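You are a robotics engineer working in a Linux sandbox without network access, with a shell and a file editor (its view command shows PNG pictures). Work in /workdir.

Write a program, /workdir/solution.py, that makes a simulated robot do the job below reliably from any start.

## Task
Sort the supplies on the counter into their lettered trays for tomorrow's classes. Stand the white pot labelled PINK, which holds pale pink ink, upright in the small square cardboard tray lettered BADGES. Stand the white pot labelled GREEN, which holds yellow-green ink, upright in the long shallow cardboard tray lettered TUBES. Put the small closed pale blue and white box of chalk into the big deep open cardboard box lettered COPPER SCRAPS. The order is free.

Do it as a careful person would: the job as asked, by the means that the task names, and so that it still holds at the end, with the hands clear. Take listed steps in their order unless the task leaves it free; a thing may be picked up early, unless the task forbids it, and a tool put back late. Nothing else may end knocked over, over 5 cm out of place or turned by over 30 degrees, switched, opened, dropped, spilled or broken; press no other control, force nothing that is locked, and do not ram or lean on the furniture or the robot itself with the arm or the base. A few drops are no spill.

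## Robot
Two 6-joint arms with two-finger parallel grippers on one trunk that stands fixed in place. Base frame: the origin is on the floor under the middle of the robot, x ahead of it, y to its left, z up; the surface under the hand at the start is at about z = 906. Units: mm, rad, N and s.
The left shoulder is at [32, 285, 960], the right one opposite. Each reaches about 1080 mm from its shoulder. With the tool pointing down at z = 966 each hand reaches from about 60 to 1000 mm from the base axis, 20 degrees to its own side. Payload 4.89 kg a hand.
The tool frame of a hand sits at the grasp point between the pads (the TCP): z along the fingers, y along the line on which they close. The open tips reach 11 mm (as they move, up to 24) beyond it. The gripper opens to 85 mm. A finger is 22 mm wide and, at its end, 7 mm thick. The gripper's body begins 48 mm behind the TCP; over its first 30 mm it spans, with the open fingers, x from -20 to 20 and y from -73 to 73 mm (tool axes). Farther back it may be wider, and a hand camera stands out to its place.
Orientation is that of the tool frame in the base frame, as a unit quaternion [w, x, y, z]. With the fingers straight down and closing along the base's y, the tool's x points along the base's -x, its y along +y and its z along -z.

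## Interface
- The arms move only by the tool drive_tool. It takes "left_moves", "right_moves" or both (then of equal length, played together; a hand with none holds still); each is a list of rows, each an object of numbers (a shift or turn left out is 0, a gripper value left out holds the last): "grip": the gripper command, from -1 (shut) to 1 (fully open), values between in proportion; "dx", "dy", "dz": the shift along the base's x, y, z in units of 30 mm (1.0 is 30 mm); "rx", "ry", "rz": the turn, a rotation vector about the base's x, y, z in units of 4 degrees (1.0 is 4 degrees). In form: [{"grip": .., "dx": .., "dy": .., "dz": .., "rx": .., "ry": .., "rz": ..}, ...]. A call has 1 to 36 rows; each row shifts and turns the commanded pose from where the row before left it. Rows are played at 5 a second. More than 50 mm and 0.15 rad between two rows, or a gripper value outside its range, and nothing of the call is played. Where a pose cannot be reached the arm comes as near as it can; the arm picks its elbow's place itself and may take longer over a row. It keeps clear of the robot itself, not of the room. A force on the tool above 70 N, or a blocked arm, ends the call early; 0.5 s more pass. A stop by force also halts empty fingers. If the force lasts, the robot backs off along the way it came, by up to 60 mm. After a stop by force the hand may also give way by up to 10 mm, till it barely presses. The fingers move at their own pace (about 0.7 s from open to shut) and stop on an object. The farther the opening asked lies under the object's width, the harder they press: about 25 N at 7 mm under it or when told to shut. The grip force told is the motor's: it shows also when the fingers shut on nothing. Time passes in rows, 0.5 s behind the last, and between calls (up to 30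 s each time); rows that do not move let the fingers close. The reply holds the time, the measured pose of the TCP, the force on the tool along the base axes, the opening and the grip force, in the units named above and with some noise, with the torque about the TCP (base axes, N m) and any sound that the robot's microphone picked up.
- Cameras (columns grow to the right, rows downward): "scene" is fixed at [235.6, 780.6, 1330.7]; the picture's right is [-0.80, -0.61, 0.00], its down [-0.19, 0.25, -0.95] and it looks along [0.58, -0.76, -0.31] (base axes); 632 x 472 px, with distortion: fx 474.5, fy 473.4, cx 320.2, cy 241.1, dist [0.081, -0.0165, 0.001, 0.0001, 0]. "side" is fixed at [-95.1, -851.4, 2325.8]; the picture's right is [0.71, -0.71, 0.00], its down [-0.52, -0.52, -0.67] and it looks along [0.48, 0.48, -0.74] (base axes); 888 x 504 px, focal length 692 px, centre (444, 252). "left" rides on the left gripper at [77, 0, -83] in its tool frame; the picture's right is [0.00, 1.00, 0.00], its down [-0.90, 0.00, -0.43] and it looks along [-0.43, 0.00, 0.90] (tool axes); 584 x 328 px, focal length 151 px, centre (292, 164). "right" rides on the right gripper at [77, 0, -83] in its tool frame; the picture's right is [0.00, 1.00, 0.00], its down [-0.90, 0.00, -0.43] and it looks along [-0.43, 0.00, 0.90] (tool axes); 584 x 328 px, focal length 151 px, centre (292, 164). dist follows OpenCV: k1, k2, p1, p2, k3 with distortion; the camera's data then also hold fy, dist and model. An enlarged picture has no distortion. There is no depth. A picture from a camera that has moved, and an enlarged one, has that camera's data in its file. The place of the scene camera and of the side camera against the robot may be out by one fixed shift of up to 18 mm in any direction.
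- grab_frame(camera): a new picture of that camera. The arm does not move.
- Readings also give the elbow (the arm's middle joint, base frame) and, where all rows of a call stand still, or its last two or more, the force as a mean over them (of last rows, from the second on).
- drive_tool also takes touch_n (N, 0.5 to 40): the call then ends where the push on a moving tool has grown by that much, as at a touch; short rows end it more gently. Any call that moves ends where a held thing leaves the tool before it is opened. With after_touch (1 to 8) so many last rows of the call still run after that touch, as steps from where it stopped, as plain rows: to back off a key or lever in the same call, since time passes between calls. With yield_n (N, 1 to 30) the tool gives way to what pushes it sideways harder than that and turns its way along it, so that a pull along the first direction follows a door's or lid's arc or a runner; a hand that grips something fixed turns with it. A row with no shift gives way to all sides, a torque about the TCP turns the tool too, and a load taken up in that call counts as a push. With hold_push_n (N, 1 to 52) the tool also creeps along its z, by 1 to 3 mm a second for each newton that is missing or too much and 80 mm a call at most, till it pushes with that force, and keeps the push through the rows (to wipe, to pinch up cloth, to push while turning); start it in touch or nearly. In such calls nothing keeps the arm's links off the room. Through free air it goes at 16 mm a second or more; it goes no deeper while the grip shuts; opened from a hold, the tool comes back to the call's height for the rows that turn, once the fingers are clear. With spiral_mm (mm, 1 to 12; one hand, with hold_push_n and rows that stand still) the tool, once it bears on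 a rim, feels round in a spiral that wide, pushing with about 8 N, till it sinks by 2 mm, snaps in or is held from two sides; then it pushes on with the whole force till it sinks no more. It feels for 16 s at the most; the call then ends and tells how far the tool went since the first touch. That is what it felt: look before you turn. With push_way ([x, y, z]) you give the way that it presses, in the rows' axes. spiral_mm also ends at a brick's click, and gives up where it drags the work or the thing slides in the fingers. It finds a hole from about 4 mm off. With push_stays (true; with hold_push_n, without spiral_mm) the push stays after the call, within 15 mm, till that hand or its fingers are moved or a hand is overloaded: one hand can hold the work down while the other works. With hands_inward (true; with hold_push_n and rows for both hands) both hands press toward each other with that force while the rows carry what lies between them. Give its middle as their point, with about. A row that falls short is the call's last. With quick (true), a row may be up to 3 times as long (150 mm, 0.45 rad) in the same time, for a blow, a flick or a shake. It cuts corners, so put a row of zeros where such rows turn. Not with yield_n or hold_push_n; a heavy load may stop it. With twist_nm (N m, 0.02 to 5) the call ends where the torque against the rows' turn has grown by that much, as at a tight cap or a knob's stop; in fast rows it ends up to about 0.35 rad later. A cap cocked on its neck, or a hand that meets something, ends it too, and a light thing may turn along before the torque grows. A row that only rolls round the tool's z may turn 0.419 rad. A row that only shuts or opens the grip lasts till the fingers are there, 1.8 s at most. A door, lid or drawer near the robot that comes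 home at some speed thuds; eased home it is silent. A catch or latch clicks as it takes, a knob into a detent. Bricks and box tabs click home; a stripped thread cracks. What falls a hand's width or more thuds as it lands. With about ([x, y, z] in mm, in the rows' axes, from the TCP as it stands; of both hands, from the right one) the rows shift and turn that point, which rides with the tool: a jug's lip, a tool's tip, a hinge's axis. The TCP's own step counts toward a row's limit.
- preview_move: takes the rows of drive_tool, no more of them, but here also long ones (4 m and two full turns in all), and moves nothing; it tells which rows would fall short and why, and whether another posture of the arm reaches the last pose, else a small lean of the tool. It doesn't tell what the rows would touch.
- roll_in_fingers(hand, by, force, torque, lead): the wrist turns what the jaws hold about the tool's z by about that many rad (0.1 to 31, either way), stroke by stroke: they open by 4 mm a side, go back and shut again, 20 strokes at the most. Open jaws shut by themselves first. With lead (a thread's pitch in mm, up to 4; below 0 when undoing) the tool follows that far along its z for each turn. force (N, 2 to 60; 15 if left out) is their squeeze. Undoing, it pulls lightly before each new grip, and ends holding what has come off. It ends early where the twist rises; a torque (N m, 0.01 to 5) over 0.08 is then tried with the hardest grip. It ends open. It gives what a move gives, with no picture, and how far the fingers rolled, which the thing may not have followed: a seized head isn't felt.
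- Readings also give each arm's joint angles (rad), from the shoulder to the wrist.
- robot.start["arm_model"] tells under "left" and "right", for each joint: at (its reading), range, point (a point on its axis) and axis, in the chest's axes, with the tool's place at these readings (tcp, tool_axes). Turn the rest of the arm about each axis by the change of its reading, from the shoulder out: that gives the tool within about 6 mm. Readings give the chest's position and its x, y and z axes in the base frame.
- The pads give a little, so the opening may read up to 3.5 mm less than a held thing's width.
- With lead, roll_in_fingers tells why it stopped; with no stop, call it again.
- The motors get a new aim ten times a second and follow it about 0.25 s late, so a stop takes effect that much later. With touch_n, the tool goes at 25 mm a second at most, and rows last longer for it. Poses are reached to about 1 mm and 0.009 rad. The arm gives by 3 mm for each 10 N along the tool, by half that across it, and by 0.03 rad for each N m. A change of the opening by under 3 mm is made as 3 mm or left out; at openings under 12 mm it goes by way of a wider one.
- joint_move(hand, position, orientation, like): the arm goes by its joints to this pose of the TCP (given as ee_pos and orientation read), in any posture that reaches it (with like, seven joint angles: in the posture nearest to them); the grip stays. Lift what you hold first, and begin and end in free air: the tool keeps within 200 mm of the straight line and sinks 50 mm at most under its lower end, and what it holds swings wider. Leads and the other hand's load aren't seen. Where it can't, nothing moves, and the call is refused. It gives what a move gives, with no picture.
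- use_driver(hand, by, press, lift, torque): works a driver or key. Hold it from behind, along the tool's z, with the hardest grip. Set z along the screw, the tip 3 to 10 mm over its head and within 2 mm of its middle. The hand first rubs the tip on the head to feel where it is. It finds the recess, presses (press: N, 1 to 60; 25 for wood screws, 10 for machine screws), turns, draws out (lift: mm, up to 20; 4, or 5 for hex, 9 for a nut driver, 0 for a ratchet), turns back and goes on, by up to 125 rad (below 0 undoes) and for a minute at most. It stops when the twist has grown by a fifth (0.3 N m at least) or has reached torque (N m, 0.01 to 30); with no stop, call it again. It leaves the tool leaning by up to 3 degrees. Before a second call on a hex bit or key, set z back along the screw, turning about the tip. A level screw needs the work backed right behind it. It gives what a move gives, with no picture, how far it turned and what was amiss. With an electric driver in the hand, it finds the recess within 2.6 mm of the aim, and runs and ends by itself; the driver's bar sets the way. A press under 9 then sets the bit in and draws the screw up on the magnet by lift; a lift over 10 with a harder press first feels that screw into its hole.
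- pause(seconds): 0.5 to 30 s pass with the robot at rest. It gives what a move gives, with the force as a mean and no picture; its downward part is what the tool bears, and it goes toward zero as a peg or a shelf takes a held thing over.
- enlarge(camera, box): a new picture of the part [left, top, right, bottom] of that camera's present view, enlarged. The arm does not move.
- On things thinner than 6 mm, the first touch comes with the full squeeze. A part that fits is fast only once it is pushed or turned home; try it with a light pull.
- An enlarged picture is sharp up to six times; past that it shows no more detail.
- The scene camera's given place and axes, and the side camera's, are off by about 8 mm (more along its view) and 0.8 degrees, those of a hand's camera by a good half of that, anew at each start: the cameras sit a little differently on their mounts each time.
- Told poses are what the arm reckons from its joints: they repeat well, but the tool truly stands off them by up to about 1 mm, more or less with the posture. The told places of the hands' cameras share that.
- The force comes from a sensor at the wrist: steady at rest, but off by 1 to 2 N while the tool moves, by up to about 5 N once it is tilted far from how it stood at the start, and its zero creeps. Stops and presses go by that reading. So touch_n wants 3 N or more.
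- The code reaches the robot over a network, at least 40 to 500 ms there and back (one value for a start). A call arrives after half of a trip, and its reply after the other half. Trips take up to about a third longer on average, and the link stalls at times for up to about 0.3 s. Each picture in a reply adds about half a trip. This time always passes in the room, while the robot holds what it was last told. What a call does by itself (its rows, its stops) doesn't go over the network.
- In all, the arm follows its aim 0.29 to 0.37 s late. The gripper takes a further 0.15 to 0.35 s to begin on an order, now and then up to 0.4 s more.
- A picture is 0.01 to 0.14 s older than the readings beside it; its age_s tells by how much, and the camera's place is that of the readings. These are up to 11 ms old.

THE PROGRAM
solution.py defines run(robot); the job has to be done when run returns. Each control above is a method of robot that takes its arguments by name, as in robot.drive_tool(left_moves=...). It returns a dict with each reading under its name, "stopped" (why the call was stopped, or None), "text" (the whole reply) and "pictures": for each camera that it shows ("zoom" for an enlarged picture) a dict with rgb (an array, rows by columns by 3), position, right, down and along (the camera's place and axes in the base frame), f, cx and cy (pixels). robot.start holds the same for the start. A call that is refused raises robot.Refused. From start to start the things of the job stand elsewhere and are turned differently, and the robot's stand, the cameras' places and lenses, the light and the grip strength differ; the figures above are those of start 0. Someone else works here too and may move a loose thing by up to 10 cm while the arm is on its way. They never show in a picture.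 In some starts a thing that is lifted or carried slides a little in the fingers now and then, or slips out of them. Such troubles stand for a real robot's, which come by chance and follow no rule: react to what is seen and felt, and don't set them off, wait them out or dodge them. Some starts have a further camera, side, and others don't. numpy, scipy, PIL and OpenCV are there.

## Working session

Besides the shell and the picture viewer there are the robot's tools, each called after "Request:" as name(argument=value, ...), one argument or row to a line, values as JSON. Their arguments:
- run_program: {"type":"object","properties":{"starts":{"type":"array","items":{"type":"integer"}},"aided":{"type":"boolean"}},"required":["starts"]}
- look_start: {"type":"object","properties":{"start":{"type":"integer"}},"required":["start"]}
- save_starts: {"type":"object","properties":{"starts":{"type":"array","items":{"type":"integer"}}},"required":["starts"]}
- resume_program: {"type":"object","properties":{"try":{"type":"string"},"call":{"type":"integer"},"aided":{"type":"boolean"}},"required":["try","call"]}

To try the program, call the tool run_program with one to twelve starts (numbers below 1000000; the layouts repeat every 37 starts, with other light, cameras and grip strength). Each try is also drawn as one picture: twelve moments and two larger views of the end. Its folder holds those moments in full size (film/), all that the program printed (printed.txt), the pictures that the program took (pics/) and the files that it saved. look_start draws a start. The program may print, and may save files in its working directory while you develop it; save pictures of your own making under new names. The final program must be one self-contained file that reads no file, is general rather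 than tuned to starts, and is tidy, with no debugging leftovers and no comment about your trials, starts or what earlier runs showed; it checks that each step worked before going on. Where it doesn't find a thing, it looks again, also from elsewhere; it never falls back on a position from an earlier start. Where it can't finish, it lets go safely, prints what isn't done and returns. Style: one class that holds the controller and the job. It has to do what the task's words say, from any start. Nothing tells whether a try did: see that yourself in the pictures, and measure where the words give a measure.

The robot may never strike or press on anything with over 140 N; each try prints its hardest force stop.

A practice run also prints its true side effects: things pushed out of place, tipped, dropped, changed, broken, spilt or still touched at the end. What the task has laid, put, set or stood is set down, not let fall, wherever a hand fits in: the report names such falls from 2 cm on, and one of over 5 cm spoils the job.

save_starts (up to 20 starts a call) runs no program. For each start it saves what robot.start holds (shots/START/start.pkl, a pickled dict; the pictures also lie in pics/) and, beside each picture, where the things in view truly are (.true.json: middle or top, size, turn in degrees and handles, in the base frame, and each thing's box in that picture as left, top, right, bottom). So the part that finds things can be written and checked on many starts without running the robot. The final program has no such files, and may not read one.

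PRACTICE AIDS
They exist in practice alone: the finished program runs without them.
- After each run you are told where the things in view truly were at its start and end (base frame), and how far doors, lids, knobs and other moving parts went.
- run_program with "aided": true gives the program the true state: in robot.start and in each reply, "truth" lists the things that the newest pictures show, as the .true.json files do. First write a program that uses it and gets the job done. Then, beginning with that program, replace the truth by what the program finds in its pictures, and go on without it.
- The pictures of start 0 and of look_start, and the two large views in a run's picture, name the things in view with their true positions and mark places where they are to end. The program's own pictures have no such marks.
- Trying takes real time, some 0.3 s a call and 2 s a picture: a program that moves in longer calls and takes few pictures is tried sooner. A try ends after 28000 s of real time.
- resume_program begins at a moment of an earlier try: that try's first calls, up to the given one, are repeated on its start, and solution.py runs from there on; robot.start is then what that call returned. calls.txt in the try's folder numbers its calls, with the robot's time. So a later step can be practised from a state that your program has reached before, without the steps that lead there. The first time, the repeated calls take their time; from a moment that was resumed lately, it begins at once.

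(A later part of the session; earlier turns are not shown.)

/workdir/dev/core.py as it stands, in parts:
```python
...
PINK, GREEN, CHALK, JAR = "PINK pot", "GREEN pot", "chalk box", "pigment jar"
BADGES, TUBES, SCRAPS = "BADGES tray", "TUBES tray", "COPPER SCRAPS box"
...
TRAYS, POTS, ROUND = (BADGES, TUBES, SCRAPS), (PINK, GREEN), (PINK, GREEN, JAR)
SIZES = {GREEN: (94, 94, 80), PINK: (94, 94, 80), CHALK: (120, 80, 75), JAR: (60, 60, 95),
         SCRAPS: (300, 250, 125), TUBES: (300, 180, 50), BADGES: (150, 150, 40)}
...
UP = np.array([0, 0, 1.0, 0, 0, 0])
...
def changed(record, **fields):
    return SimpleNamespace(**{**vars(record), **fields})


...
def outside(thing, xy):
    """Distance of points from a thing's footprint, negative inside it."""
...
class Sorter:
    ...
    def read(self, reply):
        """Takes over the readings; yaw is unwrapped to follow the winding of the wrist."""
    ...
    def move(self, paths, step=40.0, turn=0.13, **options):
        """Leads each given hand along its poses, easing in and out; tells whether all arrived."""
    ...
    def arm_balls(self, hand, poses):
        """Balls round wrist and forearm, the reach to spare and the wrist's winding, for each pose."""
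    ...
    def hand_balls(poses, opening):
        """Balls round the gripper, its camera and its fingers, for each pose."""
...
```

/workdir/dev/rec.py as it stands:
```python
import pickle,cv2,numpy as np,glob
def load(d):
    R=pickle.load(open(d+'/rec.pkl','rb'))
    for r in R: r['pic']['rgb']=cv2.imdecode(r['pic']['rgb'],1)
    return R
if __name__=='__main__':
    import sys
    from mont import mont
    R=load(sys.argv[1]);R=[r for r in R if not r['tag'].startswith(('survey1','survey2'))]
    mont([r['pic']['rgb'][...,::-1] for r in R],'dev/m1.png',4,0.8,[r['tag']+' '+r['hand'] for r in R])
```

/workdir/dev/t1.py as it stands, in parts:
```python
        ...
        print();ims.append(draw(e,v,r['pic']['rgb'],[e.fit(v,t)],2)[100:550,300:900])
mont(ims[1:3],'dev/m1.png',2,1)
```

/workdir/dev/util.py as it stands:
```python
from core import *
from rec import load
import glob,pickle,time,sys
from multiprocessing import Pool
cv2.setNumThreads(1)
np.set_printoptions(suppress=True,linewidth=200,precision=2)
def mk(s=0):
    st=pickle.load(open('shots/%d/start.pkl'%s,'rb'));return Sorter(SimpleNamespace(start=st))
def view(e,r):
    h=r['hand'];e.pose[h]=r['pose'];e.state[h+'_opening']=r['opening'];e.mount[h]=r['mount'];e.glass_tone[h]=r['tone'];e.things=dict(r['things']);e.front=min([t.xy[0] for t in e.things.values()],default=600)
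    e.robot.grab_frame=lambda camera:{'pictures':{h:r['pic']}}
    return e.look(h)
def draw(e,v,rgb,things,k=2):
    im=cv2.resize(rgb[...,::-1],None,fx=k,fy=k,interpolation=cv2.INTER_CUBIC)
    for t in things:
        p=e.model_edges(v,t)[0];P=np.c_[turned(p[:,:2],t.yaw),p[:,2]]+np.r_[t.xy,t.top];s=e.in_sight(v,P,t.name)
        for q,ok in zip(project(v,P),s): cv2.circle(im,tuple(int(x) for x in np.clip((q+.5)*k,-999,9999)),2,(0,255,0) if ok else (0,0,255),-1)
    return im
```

Request:
run_program(
  starts=[31,87,114,78,113,85,88,115],
  aided=true,
)

```text
start 31: the program ran to its end; ended at 79 s after 39 calls; force stops 0; side effects: chalk box broken; picture: runs/016_start31/film.png
truly, at the start (base frame, mm): mixing pot middle [757.0, -71.0, 946.0], turned 76.0 degrees; badge box top [932.0, 58.0, 910.0], turned -140.0 degrees; mixing pot middle [795.0, -446.0, 946.0], turned -82.0 degrees; tube box top [1052.0, -357.0, 910.0], turned 33.0 degrees; chalk box middle [726.0, 87.0, 943.0], turned 126.0 degrees; small cardboard box top [950.0, 320.0, 910.0], turned 180.0 degrees; pigment jar middle [705.0, 261.0, 953.0], turned 180.0 degrees; copper plate middle [926.0, 296.0, 914.0], turned 128.0 degrees; small cardboard box middle [950.0, 320.0, 968.0], turned 180.0 degrees
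truly, at the end (base frame, mm): mixing pot middle [757.0, -71.0, 946.0], turned 76.0 degrees; badge box top [932.0, 58.0, 910.0], turned -140.0 degrees; mixing pot middle [795.0, -446.0, 946.0], turned -82.0 degrees; tube box top [1052.0, -357.0, 910.0], turned 33.0 degrees; chalk box middle [728.0, 86.0, 943.0], turned 126.0 degrees; small cardboard box top [950.0, 320.0, 910.0], turned 180.0 degrees; pigment jar middle [705.0, 261.0, 953.0], turned 180.0 degrees; badge box middle [932.0, 58.0, 926.0], turned -140.0 degrees; copper plate middle [926.0, 296.0, 914.0], turned 128.0 degrees; copper plate middle [935.0, 305.0, 912.0], turned 106.0 degrees; small cardboard box middle [950.0, 320.0, 968.0], turned 180.0 degrees; newsprint pad middle [763.0, 321.0, 731.0], turned -82.0 degrees; copper plate middle [947.0, 349.0, 911.0], turned 125.0 degrees; newsprint pad middle [764.0, 193.0, 581.0], turned -88.0 degrees
-0.63 3:79.2/6 4:78.4/12 5:78.4/16 6:78.1/18 7:77.6/20 8:76.5/19 10:73.9/18 12:73.6/24 14:71.5/27 CRACK

start 87: the program ran to its end; ended at 64 s after 35 calls; force stops 0; side effects: chalk box broken; picture: runs/016_start87/film.png
truly, at the start (base frame, mm): mixing pot middle [732.0, -205.0, 946.0], turned 1.0 degrees; badge box top [980.0, 11.0, 910.0], turned -119.0 degrees; mixing pot middle [856.0, -466.0, 946.0], turned -1.0 degrees; tube box top [1045.0, -239.0, 910.0], turned -11.0 degrees; chalk box middle [734.0, -18.0, 943.0], turned -37.0 degrees; small cardboard box top [1000.0, 270.0, 910.0], turned 180.0 degrees; pigment jar middle [755.0, 211.0, 953.0], turned 180.0 degrees
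truly, at the end (base frame, mm): mixing pot middle [732.0, -205.0, 946.0], turned 1.0 degrees; badge box top [980.0, 11.0, 910.0], turned -119.0 degrees; mixing pot middle [856.0, -466.0, 946.0], turned -1.0 degrees; tube box top [1045.0, -239.0, 910.0], turned -11.0 degrees; chalk box middle [736.0, -20.0, 943.0], turned -38.0 degrees; small cardboard box top [1000.0, 270.0, 910.0], turned 180.0 degrees; pigment jar middle [755.0, 211.0, 953.0], turned 180.0 degrees; badge box middle [980.0, 11.0, 926.0], turned -119.0 degrees; copper plate middle [976.0, 246.0, 914.0], turned 128.0 degrees; copper plate middle [985.0, 255.0, 912.0], turned 106.0 degrees; newsprint pad middle [813.0, 271.0, 731.0], turned -82.0 degrees; small cardboard box middle [1000.0, 270.0, 968.0], turned 180.0 degrees; tube box middle [1045.0, -239.0, 931.0], turned -11.0 degrees; copper plate middle [997.0, 299.0, 911.0], turned 125.0 degrees; newsprint pad middle [814.0, 143.0, 581.0], turned -88.0 degrees
0.63 3:79.2/7 4:78.4/14 5:78.4/17 6:77.2/16 7:76.0/18 8:75.2/19 10:74.0/23 12:71.6/20 CRACK

start 114: the program ran to its end; ended at 68 s after 35 calls; force stops 0; side effects: chalk box broken; picture: runs/016_start114/film.png
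truly, at the start (base frame, mm): mixing pot middle [687.0, 11.0, 946.0], turned -112.0 degrees; badge box top [885.0, 37.0, 910.0], turned 93.0 degrees; mixing pot middle [716.0, -371.0, 946.0], turned 41.0 degrees; tube box top [988.0, -316.0, 910.0], turned -172.0 degrees; chalk box middle [647.0, 156.0, 943.0], turned 9.0 degrees; small cardboard box top [950.0, 370.0, 910.0], turned 180.0 degrees; pigment jar middle [705.0, 311.0, 953.0], turned 180.0 degrees; badge box middle [885.0, 37.0, 926.0], turned 93.0 degrees; tube box middle [988.0, -316.0, 931.0], turned -172.0 degrees
truly, at the end (base frame, mm): mixing pot middle [687.0, 11.0, 946.0], turned -112.0 degrees; badge box top [885.0, 37.0, 910.0], turned 93.0 degrees; mixing pot middle [716.0, -371.0, 946.0], turned 41.0 degrees; tube box top [988.0, -316.0, 910.0], turned -172.0 degrees; chalk box middle [649.0, 156.0, 943.0], turned 8.0 degrees; small cardboard box top [950.0, 370.0, 910.0], turned 180.0 degrees; pigment jar middle [705.0, 311.0, 953.0], turned 180.0 degrees; badge box middle [885.0, 37.0, 926.0], turned 93.0 degrees; newsprint pad middle [763.0, 371.0, 731.0], turned -82.0 degrees; copper plate middle [927.0, 346.0, 914.0], turned 128.0 degrees; copper plate middle [935.0, 355.0, 912.0], turned 106.0 degrees; small cardboard box middle [950.0, 370.0, 968.0], turned 180.0 degrees; copper plate middle [947.0, 399.0, 911.0], turned 125.0 degrees; newsprint pad middle [764.0, 243.0, 581.0], turned -88.0 degrees
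-0.63 3:78.8/9 4:78.5/12 5:78.5/17 6:78.0/20 7:77.2/19 8:76.4/18 10:74.4/19 12:72.8/20 CRACK

start 78: the program ran to its end; ended at 90 s after 39 calls; force stops 0; side effects: chalk box broken; picture: runs/016_start78/film.png
truly, at the start (base frame, mm): mixing pot middle [775.0, -147.0, 946.0], turned 160.0 degrees; badge box top [886.0, 99.0, 910.0], turned -2.0 degrees; mixing pot middle [690.0, -428.0, 946.0], turned -173.0 degrees; tube box top [1063.0, -322.0, 910.0], turned 95.0 degrees; chalk box middle [658.0, 17.0, 943.0], turned -147.0 degrees; small cardboard box top [950.0, 320.0, 910.0], turned 180.0 degrees; pigment jar middle [705.0, 261.0, 953.0], turned -180.0 degrees; badge box middle [886.0, 99.0, 926.0], turned -2.0 degrees; copper plate middle [926.0, 297.0, 914.0], turned 128.0 degrees; small cardboard box middle [950.0, 320.0, 968.0], turned 180.0 degrees; copper plate middle [934.0, 306.0, 912.0], turned 106.0 degrees
truly, at the end (base frame, mm): mixing pot middle [775.0, -147.0, 946.0], turned 160.0 degrees; badge box top [886.0, 99.0, 910.0], turned -2.0 degrees; mixing pot middle [690.0, -428.0, 946.0], turned -173.0 degrees; tube box top [1063.0, -322.0, 910.0], turned 95.0 degrees; chalk box middle [659.0, 19.0, 943.0], turned -147.0 degrees; small cardboard box top [950.0, 320.0, 910.0], turned 180.0 degrees; badge box middle [886.0, 99.0, 926.0], turned -2.0 degrees; pigment jar middle [705.0, 261.0, 953.0], turned -180.0 degrees; copper plate middle [926.0, 297.0, 914.0], turned 128.0 degrees; newsprint pad middle [763.0, 321.0, 731.0], turned -82.0 degrees; copper plate middle [934.0, 306.0, 912.0], turned 106.0 degrees; small cardboard box middle [950.0, 320.0, 968.0], turned 180.0 degrees; newsprint pad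 middle [764.0, 193.0, 581.0], turned -88.0 degrees; copper plate middle [947.0, 350.0, 911.0], turned 125.0 degrees
-0.63 3:79.2/9 4:78.8/12 5:78.4/16 6:78.4/17 7:78.0/18 8:77.2/17 10:76.0/25 12:74.8/26 14:75.2/24 18:73.2/29

start 113: the program ran to its end; ended at 95 s after 45 calls; force stops 0; side effects: none; picture: runs/016_start113/film.png
truly, at the start (base frame, mm): mixing pot middle [724.0, -202.0, 946.0], turned -101.0 degrees; badge box top [924.0, 33.0, 910.0], turned 85.0 degrees; mixing pot middle [729.0, -432.0, 946.0], turned -60.0 degrees; tube box top [1029.0, -313.0, 910.0], turned 161.0 degrees; chalk box middle [753.0, -65.0, 943.0], turned 151.0 degrees; pigment jar middle [755.0, 261.0, 953.0], turned 180.0 degrees
truly, at the end (base frame, mm): mixing pot middle [724.0, -202.0, 946.0], turned -101.0 degrees; badge box top [924.0, 33.0, 910.0], turned 85.0 degrees; mixing pot middle [729.0, -432.0, 946.0], turned -60.0 degrees; tube box top [1029.0, -313.0, 910.0], turned 161.0 degrees; chalk box middle [756.0, -66.0, 943.0], turned 152.0 degrees; badge box middle [924.0, 33.0, 926.0], turned 85.0 degrees; pigment jar middle [755.0, 261.0, 953.0], turned 180.0 degrees; tube box middle [1029.0, -313.0, 931.0], turned 161.0 degrees
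0.63 3:79.2/9 4:78.8/12 5:78.5/16 6:78.5/21 7:78.5/20 8:77.5/20 10:76.0/28 12:75.1/30 14:75.1/28 18:73.6/33 25:73.2/33 40:73.2/33 80:73.2/33

start 85: the program ran to its end; ended at 81 s after 39 calls; force stops 0; side effects: chalk box broken; picture: runs/016_start85/film.png
truly, at the start (base frame, mm): mixing pot middle [642.0, -188.0, 946.0], turned 86.0 degrees; badge box top [867.0, 9.0, 910.0], turned -12.0 degrees; mixing pot middle [804.0, -371.0, 946.0], turned -155.0 degrees; tube box top [1039.0, -269.0, 910.0], turned 119.0 degrees; chalk box middle [655.0, 164.0, 943.0], turned -172.0 degrees; pigment jar middle [705.0, 261.0, 953.0], turned 180.0 degrees
truly, at the end (base frame, mm): mixing pot middle [642.0, -188.0, 946.0], turned 86.0 degrees; badge box top [867.0, 9.0, 910.0], turned -12.0 degrees; mixing pot middle [804.0, -371.0, 946.0], turned -155.0 degrees; tube box top [1039.0, -269.0, 910.0], turned 119.0 degrees; chalk box middle [657.0, 164.0, 943.0], turned -172.0 degrees; pigment jar middle [705.0, 261.0, 953.0], turned 180.0 degrees; badge box middle [867.0, 9.0, 926.0], turned -12.0 degrees; newsprint pad middle [763.0, 321.0, 731.0], turned -82.0 degrees; copper plate middle [926.0, 296.0, 914.0], turned 128.0 degrees; copper plate middle [935.0, 305.0, 912.0], turned 106.0 degrees; small cardboard box middle [950.0, 320.0, 968.0], turned 180.0 degrees; copper plate middle [947.0, 349.0, 911.0], turned 125.0 degrees; newsprint pad middle [764.0, 193.0, 581.0], turned -88.0 degrees
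-0.63 3:79.2/8 4:78.8/11 5:78.8/15 6:78.5/20 7:78.5/23 8:78.5/24 10:76.3/24 12:74.9/34 14:74.9/33 18:72.4/39 CRACK

start 88: the program ran to its end; ended at 80 s after 45 calls; force stops 0; side effects: none; picture: runs/016_start88/film.png
truly, at the start (base frame, mm): mixing pot middle [640.0, -291.0, 946.0], turned -171.0 degrees; badge box top [920.0, 21.0, 910.0], turned 129.0 degrees; mixing pot middle [778.0, -246.0, 946.0], turned 141.0 degrees; tube box top [1043.0, -318.0, 910.0], turned -116.0 degrees; chalk box middle [692.0, 52.0, 943.0], turned -9.0 degrees; pigment jar middle [705.0, 261.0, 953.0], turned 180.0 degrees
truly, at the end (base frame, mm): mixing pot middle [640.0, -291.0, 946.0], turned -171.0 degrees; badge box top [920.0, 21.0, 910.0], turned 129.0 degrees; mixing pot middle [778.0, -246.0, 946.0], turned 141.0 degrees; tube box top [1043.0, -318.0, 910.0], turned -116.0 degrees; chalk box middle [695.0, 53.0, 943.0], turned -8.0 degrees; pigment jar middle [705.0, 261.0, 953.0], turned 180.0 degrees; badge box middle [920.0, 21.0, 926.0], turned 129.0 degrees; copper plate middle [926.0, 296.0, 914.0], turned 128.0 degrees; copper plate middle [935.0, 305.0, 912.0], turned 106.0 degrees; newsprint pad middle [763.0, 321.0, 731.0], turned -82.0 degrees; small cardboard box middle [950.0, 320.0, 968.0], turned 180.0 degrees; copper plate middle [947.0, 349.0, 911.0], turned 125.0 degrees; newsprint pad middle [764.0, 193.0, 581.0], turned -88.0 degrees
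0.63 3:79.6/4 4:79.3/6 5:79.3/8 6:78.8/8 7:78.8/11 8:78.5/12 10:78.5/18 12:78.0/19 14:78.0/20 18:78.0/20 25:78.0/19 40:78.0/19 80:78.0/20

start 115: the program ran to its end; ended at 86 s after 41 calls; force stops 0; side effects: chalk box broken; picture: runs/016_start115/film.png
truly, at the start (base frame, mm): mixing pot middle [775.0, -147.0, 946.0], turned 160.0 degrees; badge box top [886.0, 99.0, 910.0], turned -2.0 degrees; mixing pot middle [690.0, -428.0, 946.0], turned -173.0 degrees; tube box top [1063.0, -322.0, 910.0], turned 95.0 degrees; chalk box middle [658.0, 17.0, 943.0], turned -147.0 degrees; small cardboard box top [950.0, 320.0, 910.0], turned 180.0 degrees; pigment jar middle [705.0, 261.0, 953.0], turned 180.0 degrees; badge box middle [886.0, 99.0, 926.0], turned -2.0 degrees
truly, at the end (base frame, mm): mixing pot middle [775.0, -147.0, 946.0], turned 160.0 degrees; badge box top [886.0, 99.0, 910.0], turned -2.0 degrees; mixing pot middle [690.0, -428.0, 946.0], turned -173.0 degrees; tube box top [1063.0, -322.0, 910.0], turned 95.0 degrees; chalk box middle [659.0, 18.0, 943.0], turned -147.0 degrees; small cardboard box top [950.0, 320.0, 910.0], turned 180.0 degrees; badge box middle [886.0, 99.0, 926.0], turned -2.0 degrees; pigment jar middle [705.0, 261.0, 953.0], turned 180.0 degrees; copper plate middle [926.0, 296.0, 914.0], turned 128.0 degrees; newsprint pad middle [763.0, 321.0, 731.0], turned -82.0 degrees; copper plate middle [935.0, 305.0, 912.0], turned 106.0 degrees; small cardboard box middle [950.0, 320.0, 968.0], turned 180.0 degrees; newsprint pad middle [764.0, 193.0, 581.0], turned -88.0 degrees; copper plate middle [947.0, 349.0, 911.0], turned 125.0 degrees
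-0.63 3:79.0/6 4:79.0/8 5:78.7/12 6:78.3/15 7:78.3/18 8:78.3/18 10:76.8/27 12:76.8/24 14:75.6/27 18:73.7/31 25:73.3/30
```

```bash
cd /workdir && ls runs/015_start29/film; cat > dev/t29.py <<'EOF'
from util import *
R=load('runs/015_start29');e=mk();r=R[42];v=view(e,r);T=r['truth']
print({k:(t.xy,round(np.degrees(t.yaw))) for k,t in e.things.items()})
for z in (982,964):
    P=np.array([[984,143,z,1.89,-.63,0]])
    c,rad=e.hand_balls(P,85);a,ar,sp,w=e.arm_balls('left',P)
    c=np.concatenate([c,a],1)[0];rad=np.r_[rad,ar]
    for n in (SCRAPS,CHALK,PINK):
        t=changed(T[n],top=906+SIZES[n][2]);b=outside(t,c[:,:2])
        if n in TRAYS: b=np.maximum(b,-b-4)
        g=np.hypot(np.maximum(b,0),np.maximum(c[:,2]-t.top,0))-rad
        print(z,n,g.argmin(),g.min().round(1),c[g.argmin()],'spare',sp)
print(e.arm_balls('left',np.array([[984,143,1021,1.89,-.63,0]]))[2])
cv2.imwrite('dev/m1.png',draw(e,v,r['pic']['rgb'],[T[CHALK],changed(T[SCRAPS],top=1031)]))
EOF
python3 dev/t29.py; cat dev/plantest.py
```

```text
00_0s.png
01_28s.png
02_44s.png
03_50s.png
04_62s.png
05_91s.png
06_106s.png
07_118s.png
08_143s.png
09_157s.png
10_180s.png
11_194s.png
{'GREEN pot': (array([1021.76, -304.71]), -152), 'PINK pot': (array([793.51, -17.01]), -126), 'chalk box': (array([992.23, 117.94]), 108), 'pigment jar': (array([750.87, 307.12]), 0), 'COPPER SCRAPS box': (array([1001.66,  368.87]), 0), 'TUBES tray': (array([1010.4 , -303.45]), 90), 'BADGES tray': (array([795.74, -16.49]), 7)}
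982 COPPER SCRAPS box 0 17.2 [ 967.73  192.23 1053.11] spare [8.92]
982 chalk box 6 -0.7 [1026.79  158.53  973.62] spare [8.92]
982 PINK pot 27 143.7 [ 919.55  142.03 1018.66] spare [8.92]
964 COPPER SCRAPS box 1 6.0 [ 961.81  210.13 1060.96] spare [13.06]
964 chalk box 6 -0.7 [1026.79  158.53  955.62] spare [13.06]
964 PINK pot 27 140.9 [ 919.55  142.03 1000.66] spare [13.06]
[-1.33]
from util import *
import json
def layout(s):
    T={};pots=[]
    for f in sorted(glob.glob(f'shots/{s}/pics/*.true.json'),key=lambda f:-len(json.load(open(f))['things'])):
        L=json.load(open(f))['things']
        P=[t for t in L if t['name']=='mixing pot']
        for t in L:
            n={'badge box':BADGES,'tube box':TUBES,'small cardboard box':SCRAPS}.get(t['name'],t['name'])
            if n=='mixing pot':
                if len(P)<2: continue
                n=POTS[P.index(t)]
            if n in SIZES: T[n]=SimpleNamespace(name=n,xy=np.array(t.get('centre',t.get('top'))[:2],float),yaw=np.radians(t['yaw']),size=SIZES[n],top=906.+SIZES[n][2])
    if SCRAPS not in T: T[SCRAPS]=SimpleNamespace(name=SCRAPS,xy=T[JAR].xy+[245,59],yaw=0.,size=SIZES[SCRAPS],top=1031.)
    return T
def gap(T,n):
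    t=T[n];P=t.xy+turned(outline(t,5)[0],t.yaw)
    return min((outside(o,P).min(),o.name) for o in T.values() if o.name!=n)
def fmt(p): return 'NONE' if p is None else '%s %3.0f yaw %5.2f>%5.2f c%5.1f'%(p.hand[0],np.degrees(p.hold.lean[0]),p.grasp[3],p.place[3],p.cost)
def one(s):
    e=mk(s);T=layout(s);e.things=dict(T);rng=np.random.default_rng(s)
    for h in HANDS: e.pose[h]=np.array(LOOKOUTS[0][h],float)
    e.front=min(t.xy[0] for t in T.values())
    out=['%d '%s+' | '.join(fmt(e.plan(T[n]))+' g%.0f'%gap(T,n)[0] for n in JOB)]
    for n,N in((CHALK,int(sys.argv[1])),(PINK,int(sys.argv[2])),(GREEN,int(sys.argv[2]))):
        k=0
        while k<N:
            e.things=dict(T);t=e.things[n]=changed(T[n],xy=T[n].xy+turned(np.array([rng.uniform(40,100),0]),rng.uniform(0,7)),yaw=T[n].yaw+rng.uniform(-.5,.5))
            g=gap(e.things,n)
            if g[0]<8 or t.xy[0]<610: continue
            k+=1;p=e.plan(t)
            if p is None or p.cost>45: out.append('    %s %s yaw %.0f gap %.0f %s: %s'%(n,t.xy.round(0),np.degrees(wrapped(t.yaw,np.pi)),*g,fmt(p)))
    print('\n'.join(out),flush=True)
if __name__=='__main__':
    with Pool(2) as p: p.map(one,range(20),1)
```

View /workdir/dev/m1.png

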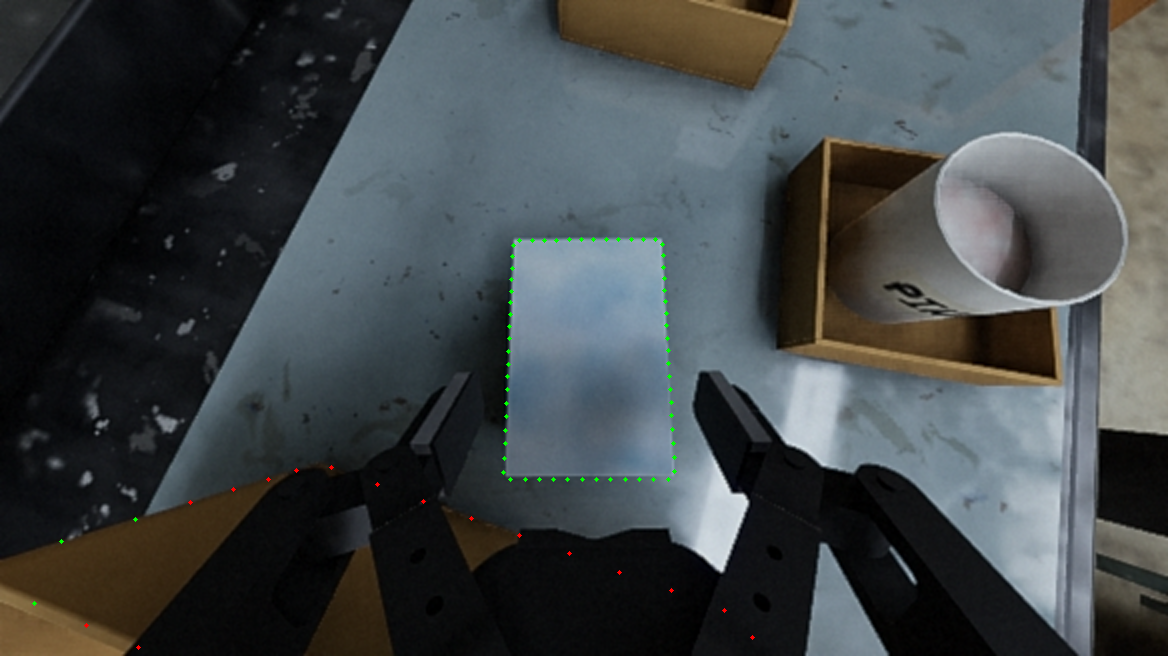

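```bash
cd /workdir && grep -n "18[0-9]\.[0-9] s" runs/015_start29/calls.txt; cat > dev/probe.py <<'EOF'

def run(robot):
    np.set_printoptions(suppress=True,precision=2)
    s=Sorter.__new__(Sorter);s.robot=robot;s.pose={};s.read(robot.start);h='left'
    for k in range(14):
        s.move({h:s.pose[h]-4*UP},step=4)
        r=robot.pause(seconds=.5)
        print(s.pose[h][:3],r['left_ft_force'],r['left_wrist_torque'])
        if np.linalg.norm(r['left_ft_force'])>12: break
EOF
cat dev/core.py dev/probe.py > solution.py
```

```text
82:82 180.2 s drive_tool
83:83 180.3 s grab_frame
84:84 182.2 s drive_tool
85:85 185.0 s drive_tool
86:86 186.3 s drive_tool
87:87 187.9 s drive_tool
```

Request:
resume_program(
  try="015_start29",
  call=84,
  aided=true,
)

```text
start 29: the program ran to its end; ended at 219 s after 28 calls; force stops 0; side effects: chalk box is still touched; picture: runs/017_start29/film.png
truly, at the start (base frame, mm): mixing pot middle [821.0, -201.0, 946.0], turned 157.0 degrees; badge box top [795.0, -15.0, 910.0], turned 8.0 degrees; mixing pot middle [789.0, -400.0, 946.0], turned -171.0 degrees; tube box top [1013.0, -300.0, 910.0], turned 90.0 degrees; chalk box middle [992.0, 119.0, 943.0], turned -72.0 degrees; small cardboard box top [1000.0, 370.0, 910.0], turned 180.0 degrees; pigment jar middle [755.0, 311.0, 953.0], turned -180.0 degrees; badge box middle [795.0, -15.0, 926.0], turned 8.0 degrees
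truly, at the end (base frame, mm): mixing pot middle [797.0, -15.0, 950.0], turned 177.0 degrees; badge box top [795.0, -15.0, 910.0], turned 8.0 degrees; mixing pot middle [1015.0, -303.0, 950.0], turned -164.0 degrees; tube box top [1013.0, -300.0, 910.0], turned 90.0 degrees; chalk box middle [992.0, 119.0, 943.0], turned -72.0 degrees; small cardboard box top [1002.0, 381.0, 910.0], turned 180.0 degrees; copper plate middle [978.0, 356.0, 914.0], turned 128.0 degrees; copper plate middle [986.0, 365.0, 912.0], turned 106.0 degrees; small cardboard box middle [1002.0, 381.0, 968.0], turned 180.0 degrees; badge box middle [795.0, -15.0, 926.0], turned 8.0 degrees; copper plate middle [999.0, 410.0, 911.0], turned 125.0 degrees; pigment jar middle [755.0, 311.0, 953.0], turned -180.0 degrees; newsprint pad middle [813.0, 371.0, 731.0], turned -82.0 degrees; newsprint pad middle [814.0, 243.0, 581.0], turned -88.0 degrees; tube box middle [1013.0, -300.0, 931.0], turned 90.0 degrees
truly, parts that move: eleventh small brayer roller turns from 0 (shut) to 360 (open) degrees: -0 at the start, -0 to -0 on the way, -0 at the end
[ 984.5  143.4 1007.3] [0.1, 2.4, -0.5] [-0.27, -0.02, -0.11]
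[ 985.1  142.7 1003.3] [0.3, 2.9, -0.7] [-0.35, 0.01, -0.16]
[984.3 143.5 999.7] [0.3, 2.4, -0.8] [-0.3, 0.0, -0.12]
[984.3 143.4 995.7] [0.7, 2.8, -1.0] [-0.37, 0.04, -0.17]
[985.  142.4 991.8] [0.0, 2.9, -0.6] [-0.34, -0.01, -0.1]
[985.1 142.6 987.7] [0.1, 2.9, -0.8] [-0.37, -0.03, -0.12]
[984.7 142.5 983.7] [0.4, 2.5, -0.9] [-0.31, 0.01, -0.13]
[984.5 142.4 980.5] [0.6, 2.2, 0.7] [-0.18, 0.05, -0.14]
[983.8 142.7 976.7] [0.3, 0.1, 2.5] [0.14, 0.08, -0.09]
[983.9 142.4 972.7] [0.6, -0.1, 2.7] [0.18, 0.12, -0.1]
[983.8 142.8 969.6] [-1.0, -1.4, 5.0] [0.58, 0.04, 0.08]
[984.5 142.6 964.8] [-0.1, 0.2, 3.0] [0.24, 0.07, -0.01]
[984.2 142.9 959.8] [0.7, 2.2, -0.7] [-0.3, 0.06, -0.18]
[984.2 143.  958.8] [-1.2, 3.5, 5.4] [-0.17, 0.27, -0.19]
```

```bash
cd /workdir && python3 - <<'EOF'
import cv2,glob,numpy as np
f=sorted(glob.glob('runs/017_start29/film/*'));print(f)
a=cv2.imread(f[-1]);b=cv2.imread('runs/015_start29/film/00_0s.png');print(a.shape,b.shape)
cv2.imwrite('dev/m1.png',np.hstack([a,b]))
EOF
```

```text
['runs/017_start29/film/00_0s.png', 'runs/017_start29/film/01_28s.png', 'runs/017_start29/film/02_44s.png', 'runs/017_start29/film/03_56s.png', 'runs/017_start29/film/04_73s.png', 'runs/017_start29/film/05_99s.png', 'runs/017_start29/film/06_112s.png', 'runs/017_start29/film/07_130s.png', 'runs/017_start29/film/08_157s.png', 'runs/017_start29/film/09_180s.png', 'runs/017_start29/film/10_200s.png', 'runs/017_start29/film/11_219s.png']
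(400, 640, 3) (400, 640, 3)
```

View /workdir/dev/m1.png

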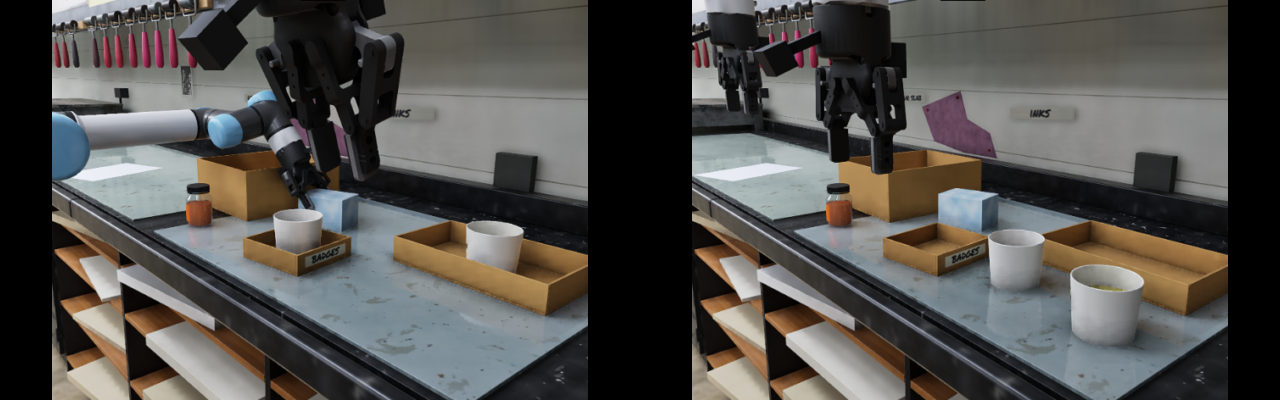

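```bash
cd /workdir && cat > dev/t29b.py <<'EOF'
from util import *
b=cv2.imread('runs/015_start29/film/00_0s.png')[0:190,100:300]
b=(255*(b/255.)**.55).astype(np.uint8)
cv2.imwrite('dev/m1.png',cv2.resize(b,None,fx=4,fy=4,interpolation=cv2.INTER_CUBIC))
EOF
python3 dev/t29b.py
```

```text
(no output)
```

View /workdir/dev/m1.png

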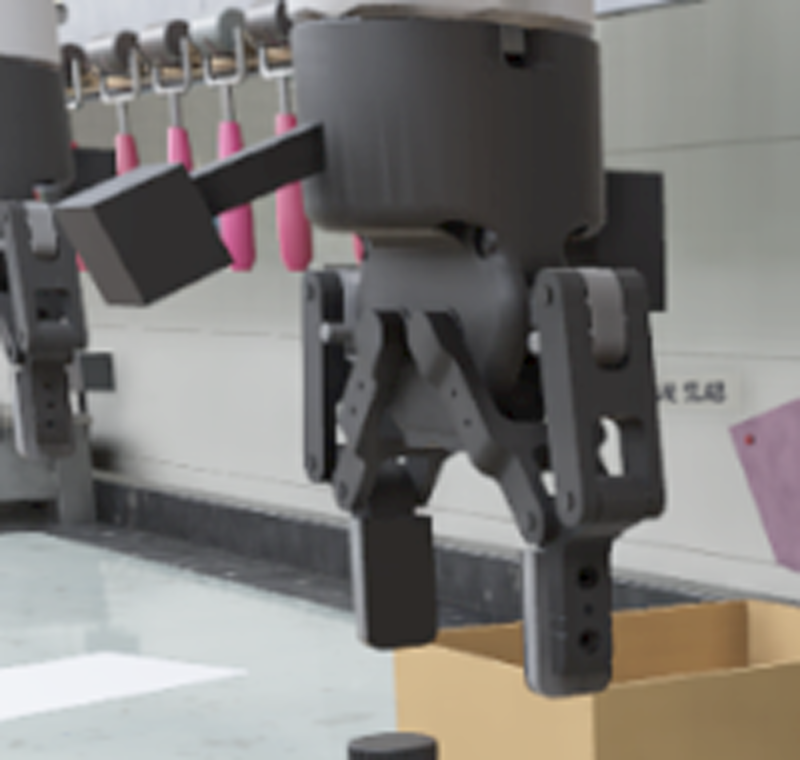

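Request:
save_starts(
  starts=[20,21,22,23,24,25,26,27,28,29,30,31,32,33,34,35,36],
)

```text
shots/20: start.pkl, pics/000_scene.true.json, pics/000_right.true.json, pics/000_left.true.json, pics/000_side.true.json
shots/21: start.pkl, pics/000_scene.true.json, pics/000_right.true.json, pics/000_left.true.json, pics/000_side.true.json
shots/22: start.pkl, pics/000_scene.true.json, pics/000_right.true.json, pics/000_left.true.json, pics/000_side.true.json
shots/23: start.pkl, pics/000_scene.true.json, pics/000_right.true.json, pics/000_left.true.json, pics/000_side.true.json
shots/24: start.pkl, pics/000_scene.true.json, pics/000_right.true.json, pics/000_left.true.json, pics/000_side.true.json
shots/25: start.pkl, pics/000_scene.true.json, pics/000_right.true.json, pics/000_left.true.json, pics/000_side.true.json
shots/26: start.pkl, pics/000_scene.true.json, pics/000_right.true.json, pics/000_left.true.json, pics/000_side.true.json
shots/27: start.pkl, pics/000_scene.true.json, pics/000_right.true.json, pics/000_left.true.json, pics/000_side.true.json
shots/28: start.pkl, pics/000_scene.true.json, pics/000_right.true.json, pics/000_left.true.json, pics/000_side.true.json
shots/29: start.pkl, pics/000_scene.true.json, pics/000_right.true.json, pics/000_left.true.json, pics/000_side.true.json
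shots/30: start.pkl, pics/000_scene.true.json, pics/000_right.true.json, pics/000_left.true.json, pics/000_side.true.json
shots/31: start.pkl, pics/000_scene.true.json, pics/000_right.true.json, pics/000_left.true.json, pics/000_side.true.json
shots/32: start.pkl, pics/000_scene.true.json, pics/000_right.true.json, pics/000_left.true.json, pics/000_side.true.json
shots/33: start.pkl, pics/000_scene.true.json, pics/000_right.true.json, pics/000_left.true.json, pics/000_side.true.json
shots/34: start.pkl, pics/000_scene.true.json, pics/000_right.true.json, pics/000_left.true.json, pics/000_side.true.json
shots/35: start.pkl, pics/000_scene.true.json, pics/000_right.true.json, pics/000_left.true.json, pics/000_side.true.json
shots/36: start.pkl, pics/000_scene.true.json, pics/000_right.true.json, pics/000_left.true.json, pics/000_side.true.json
```

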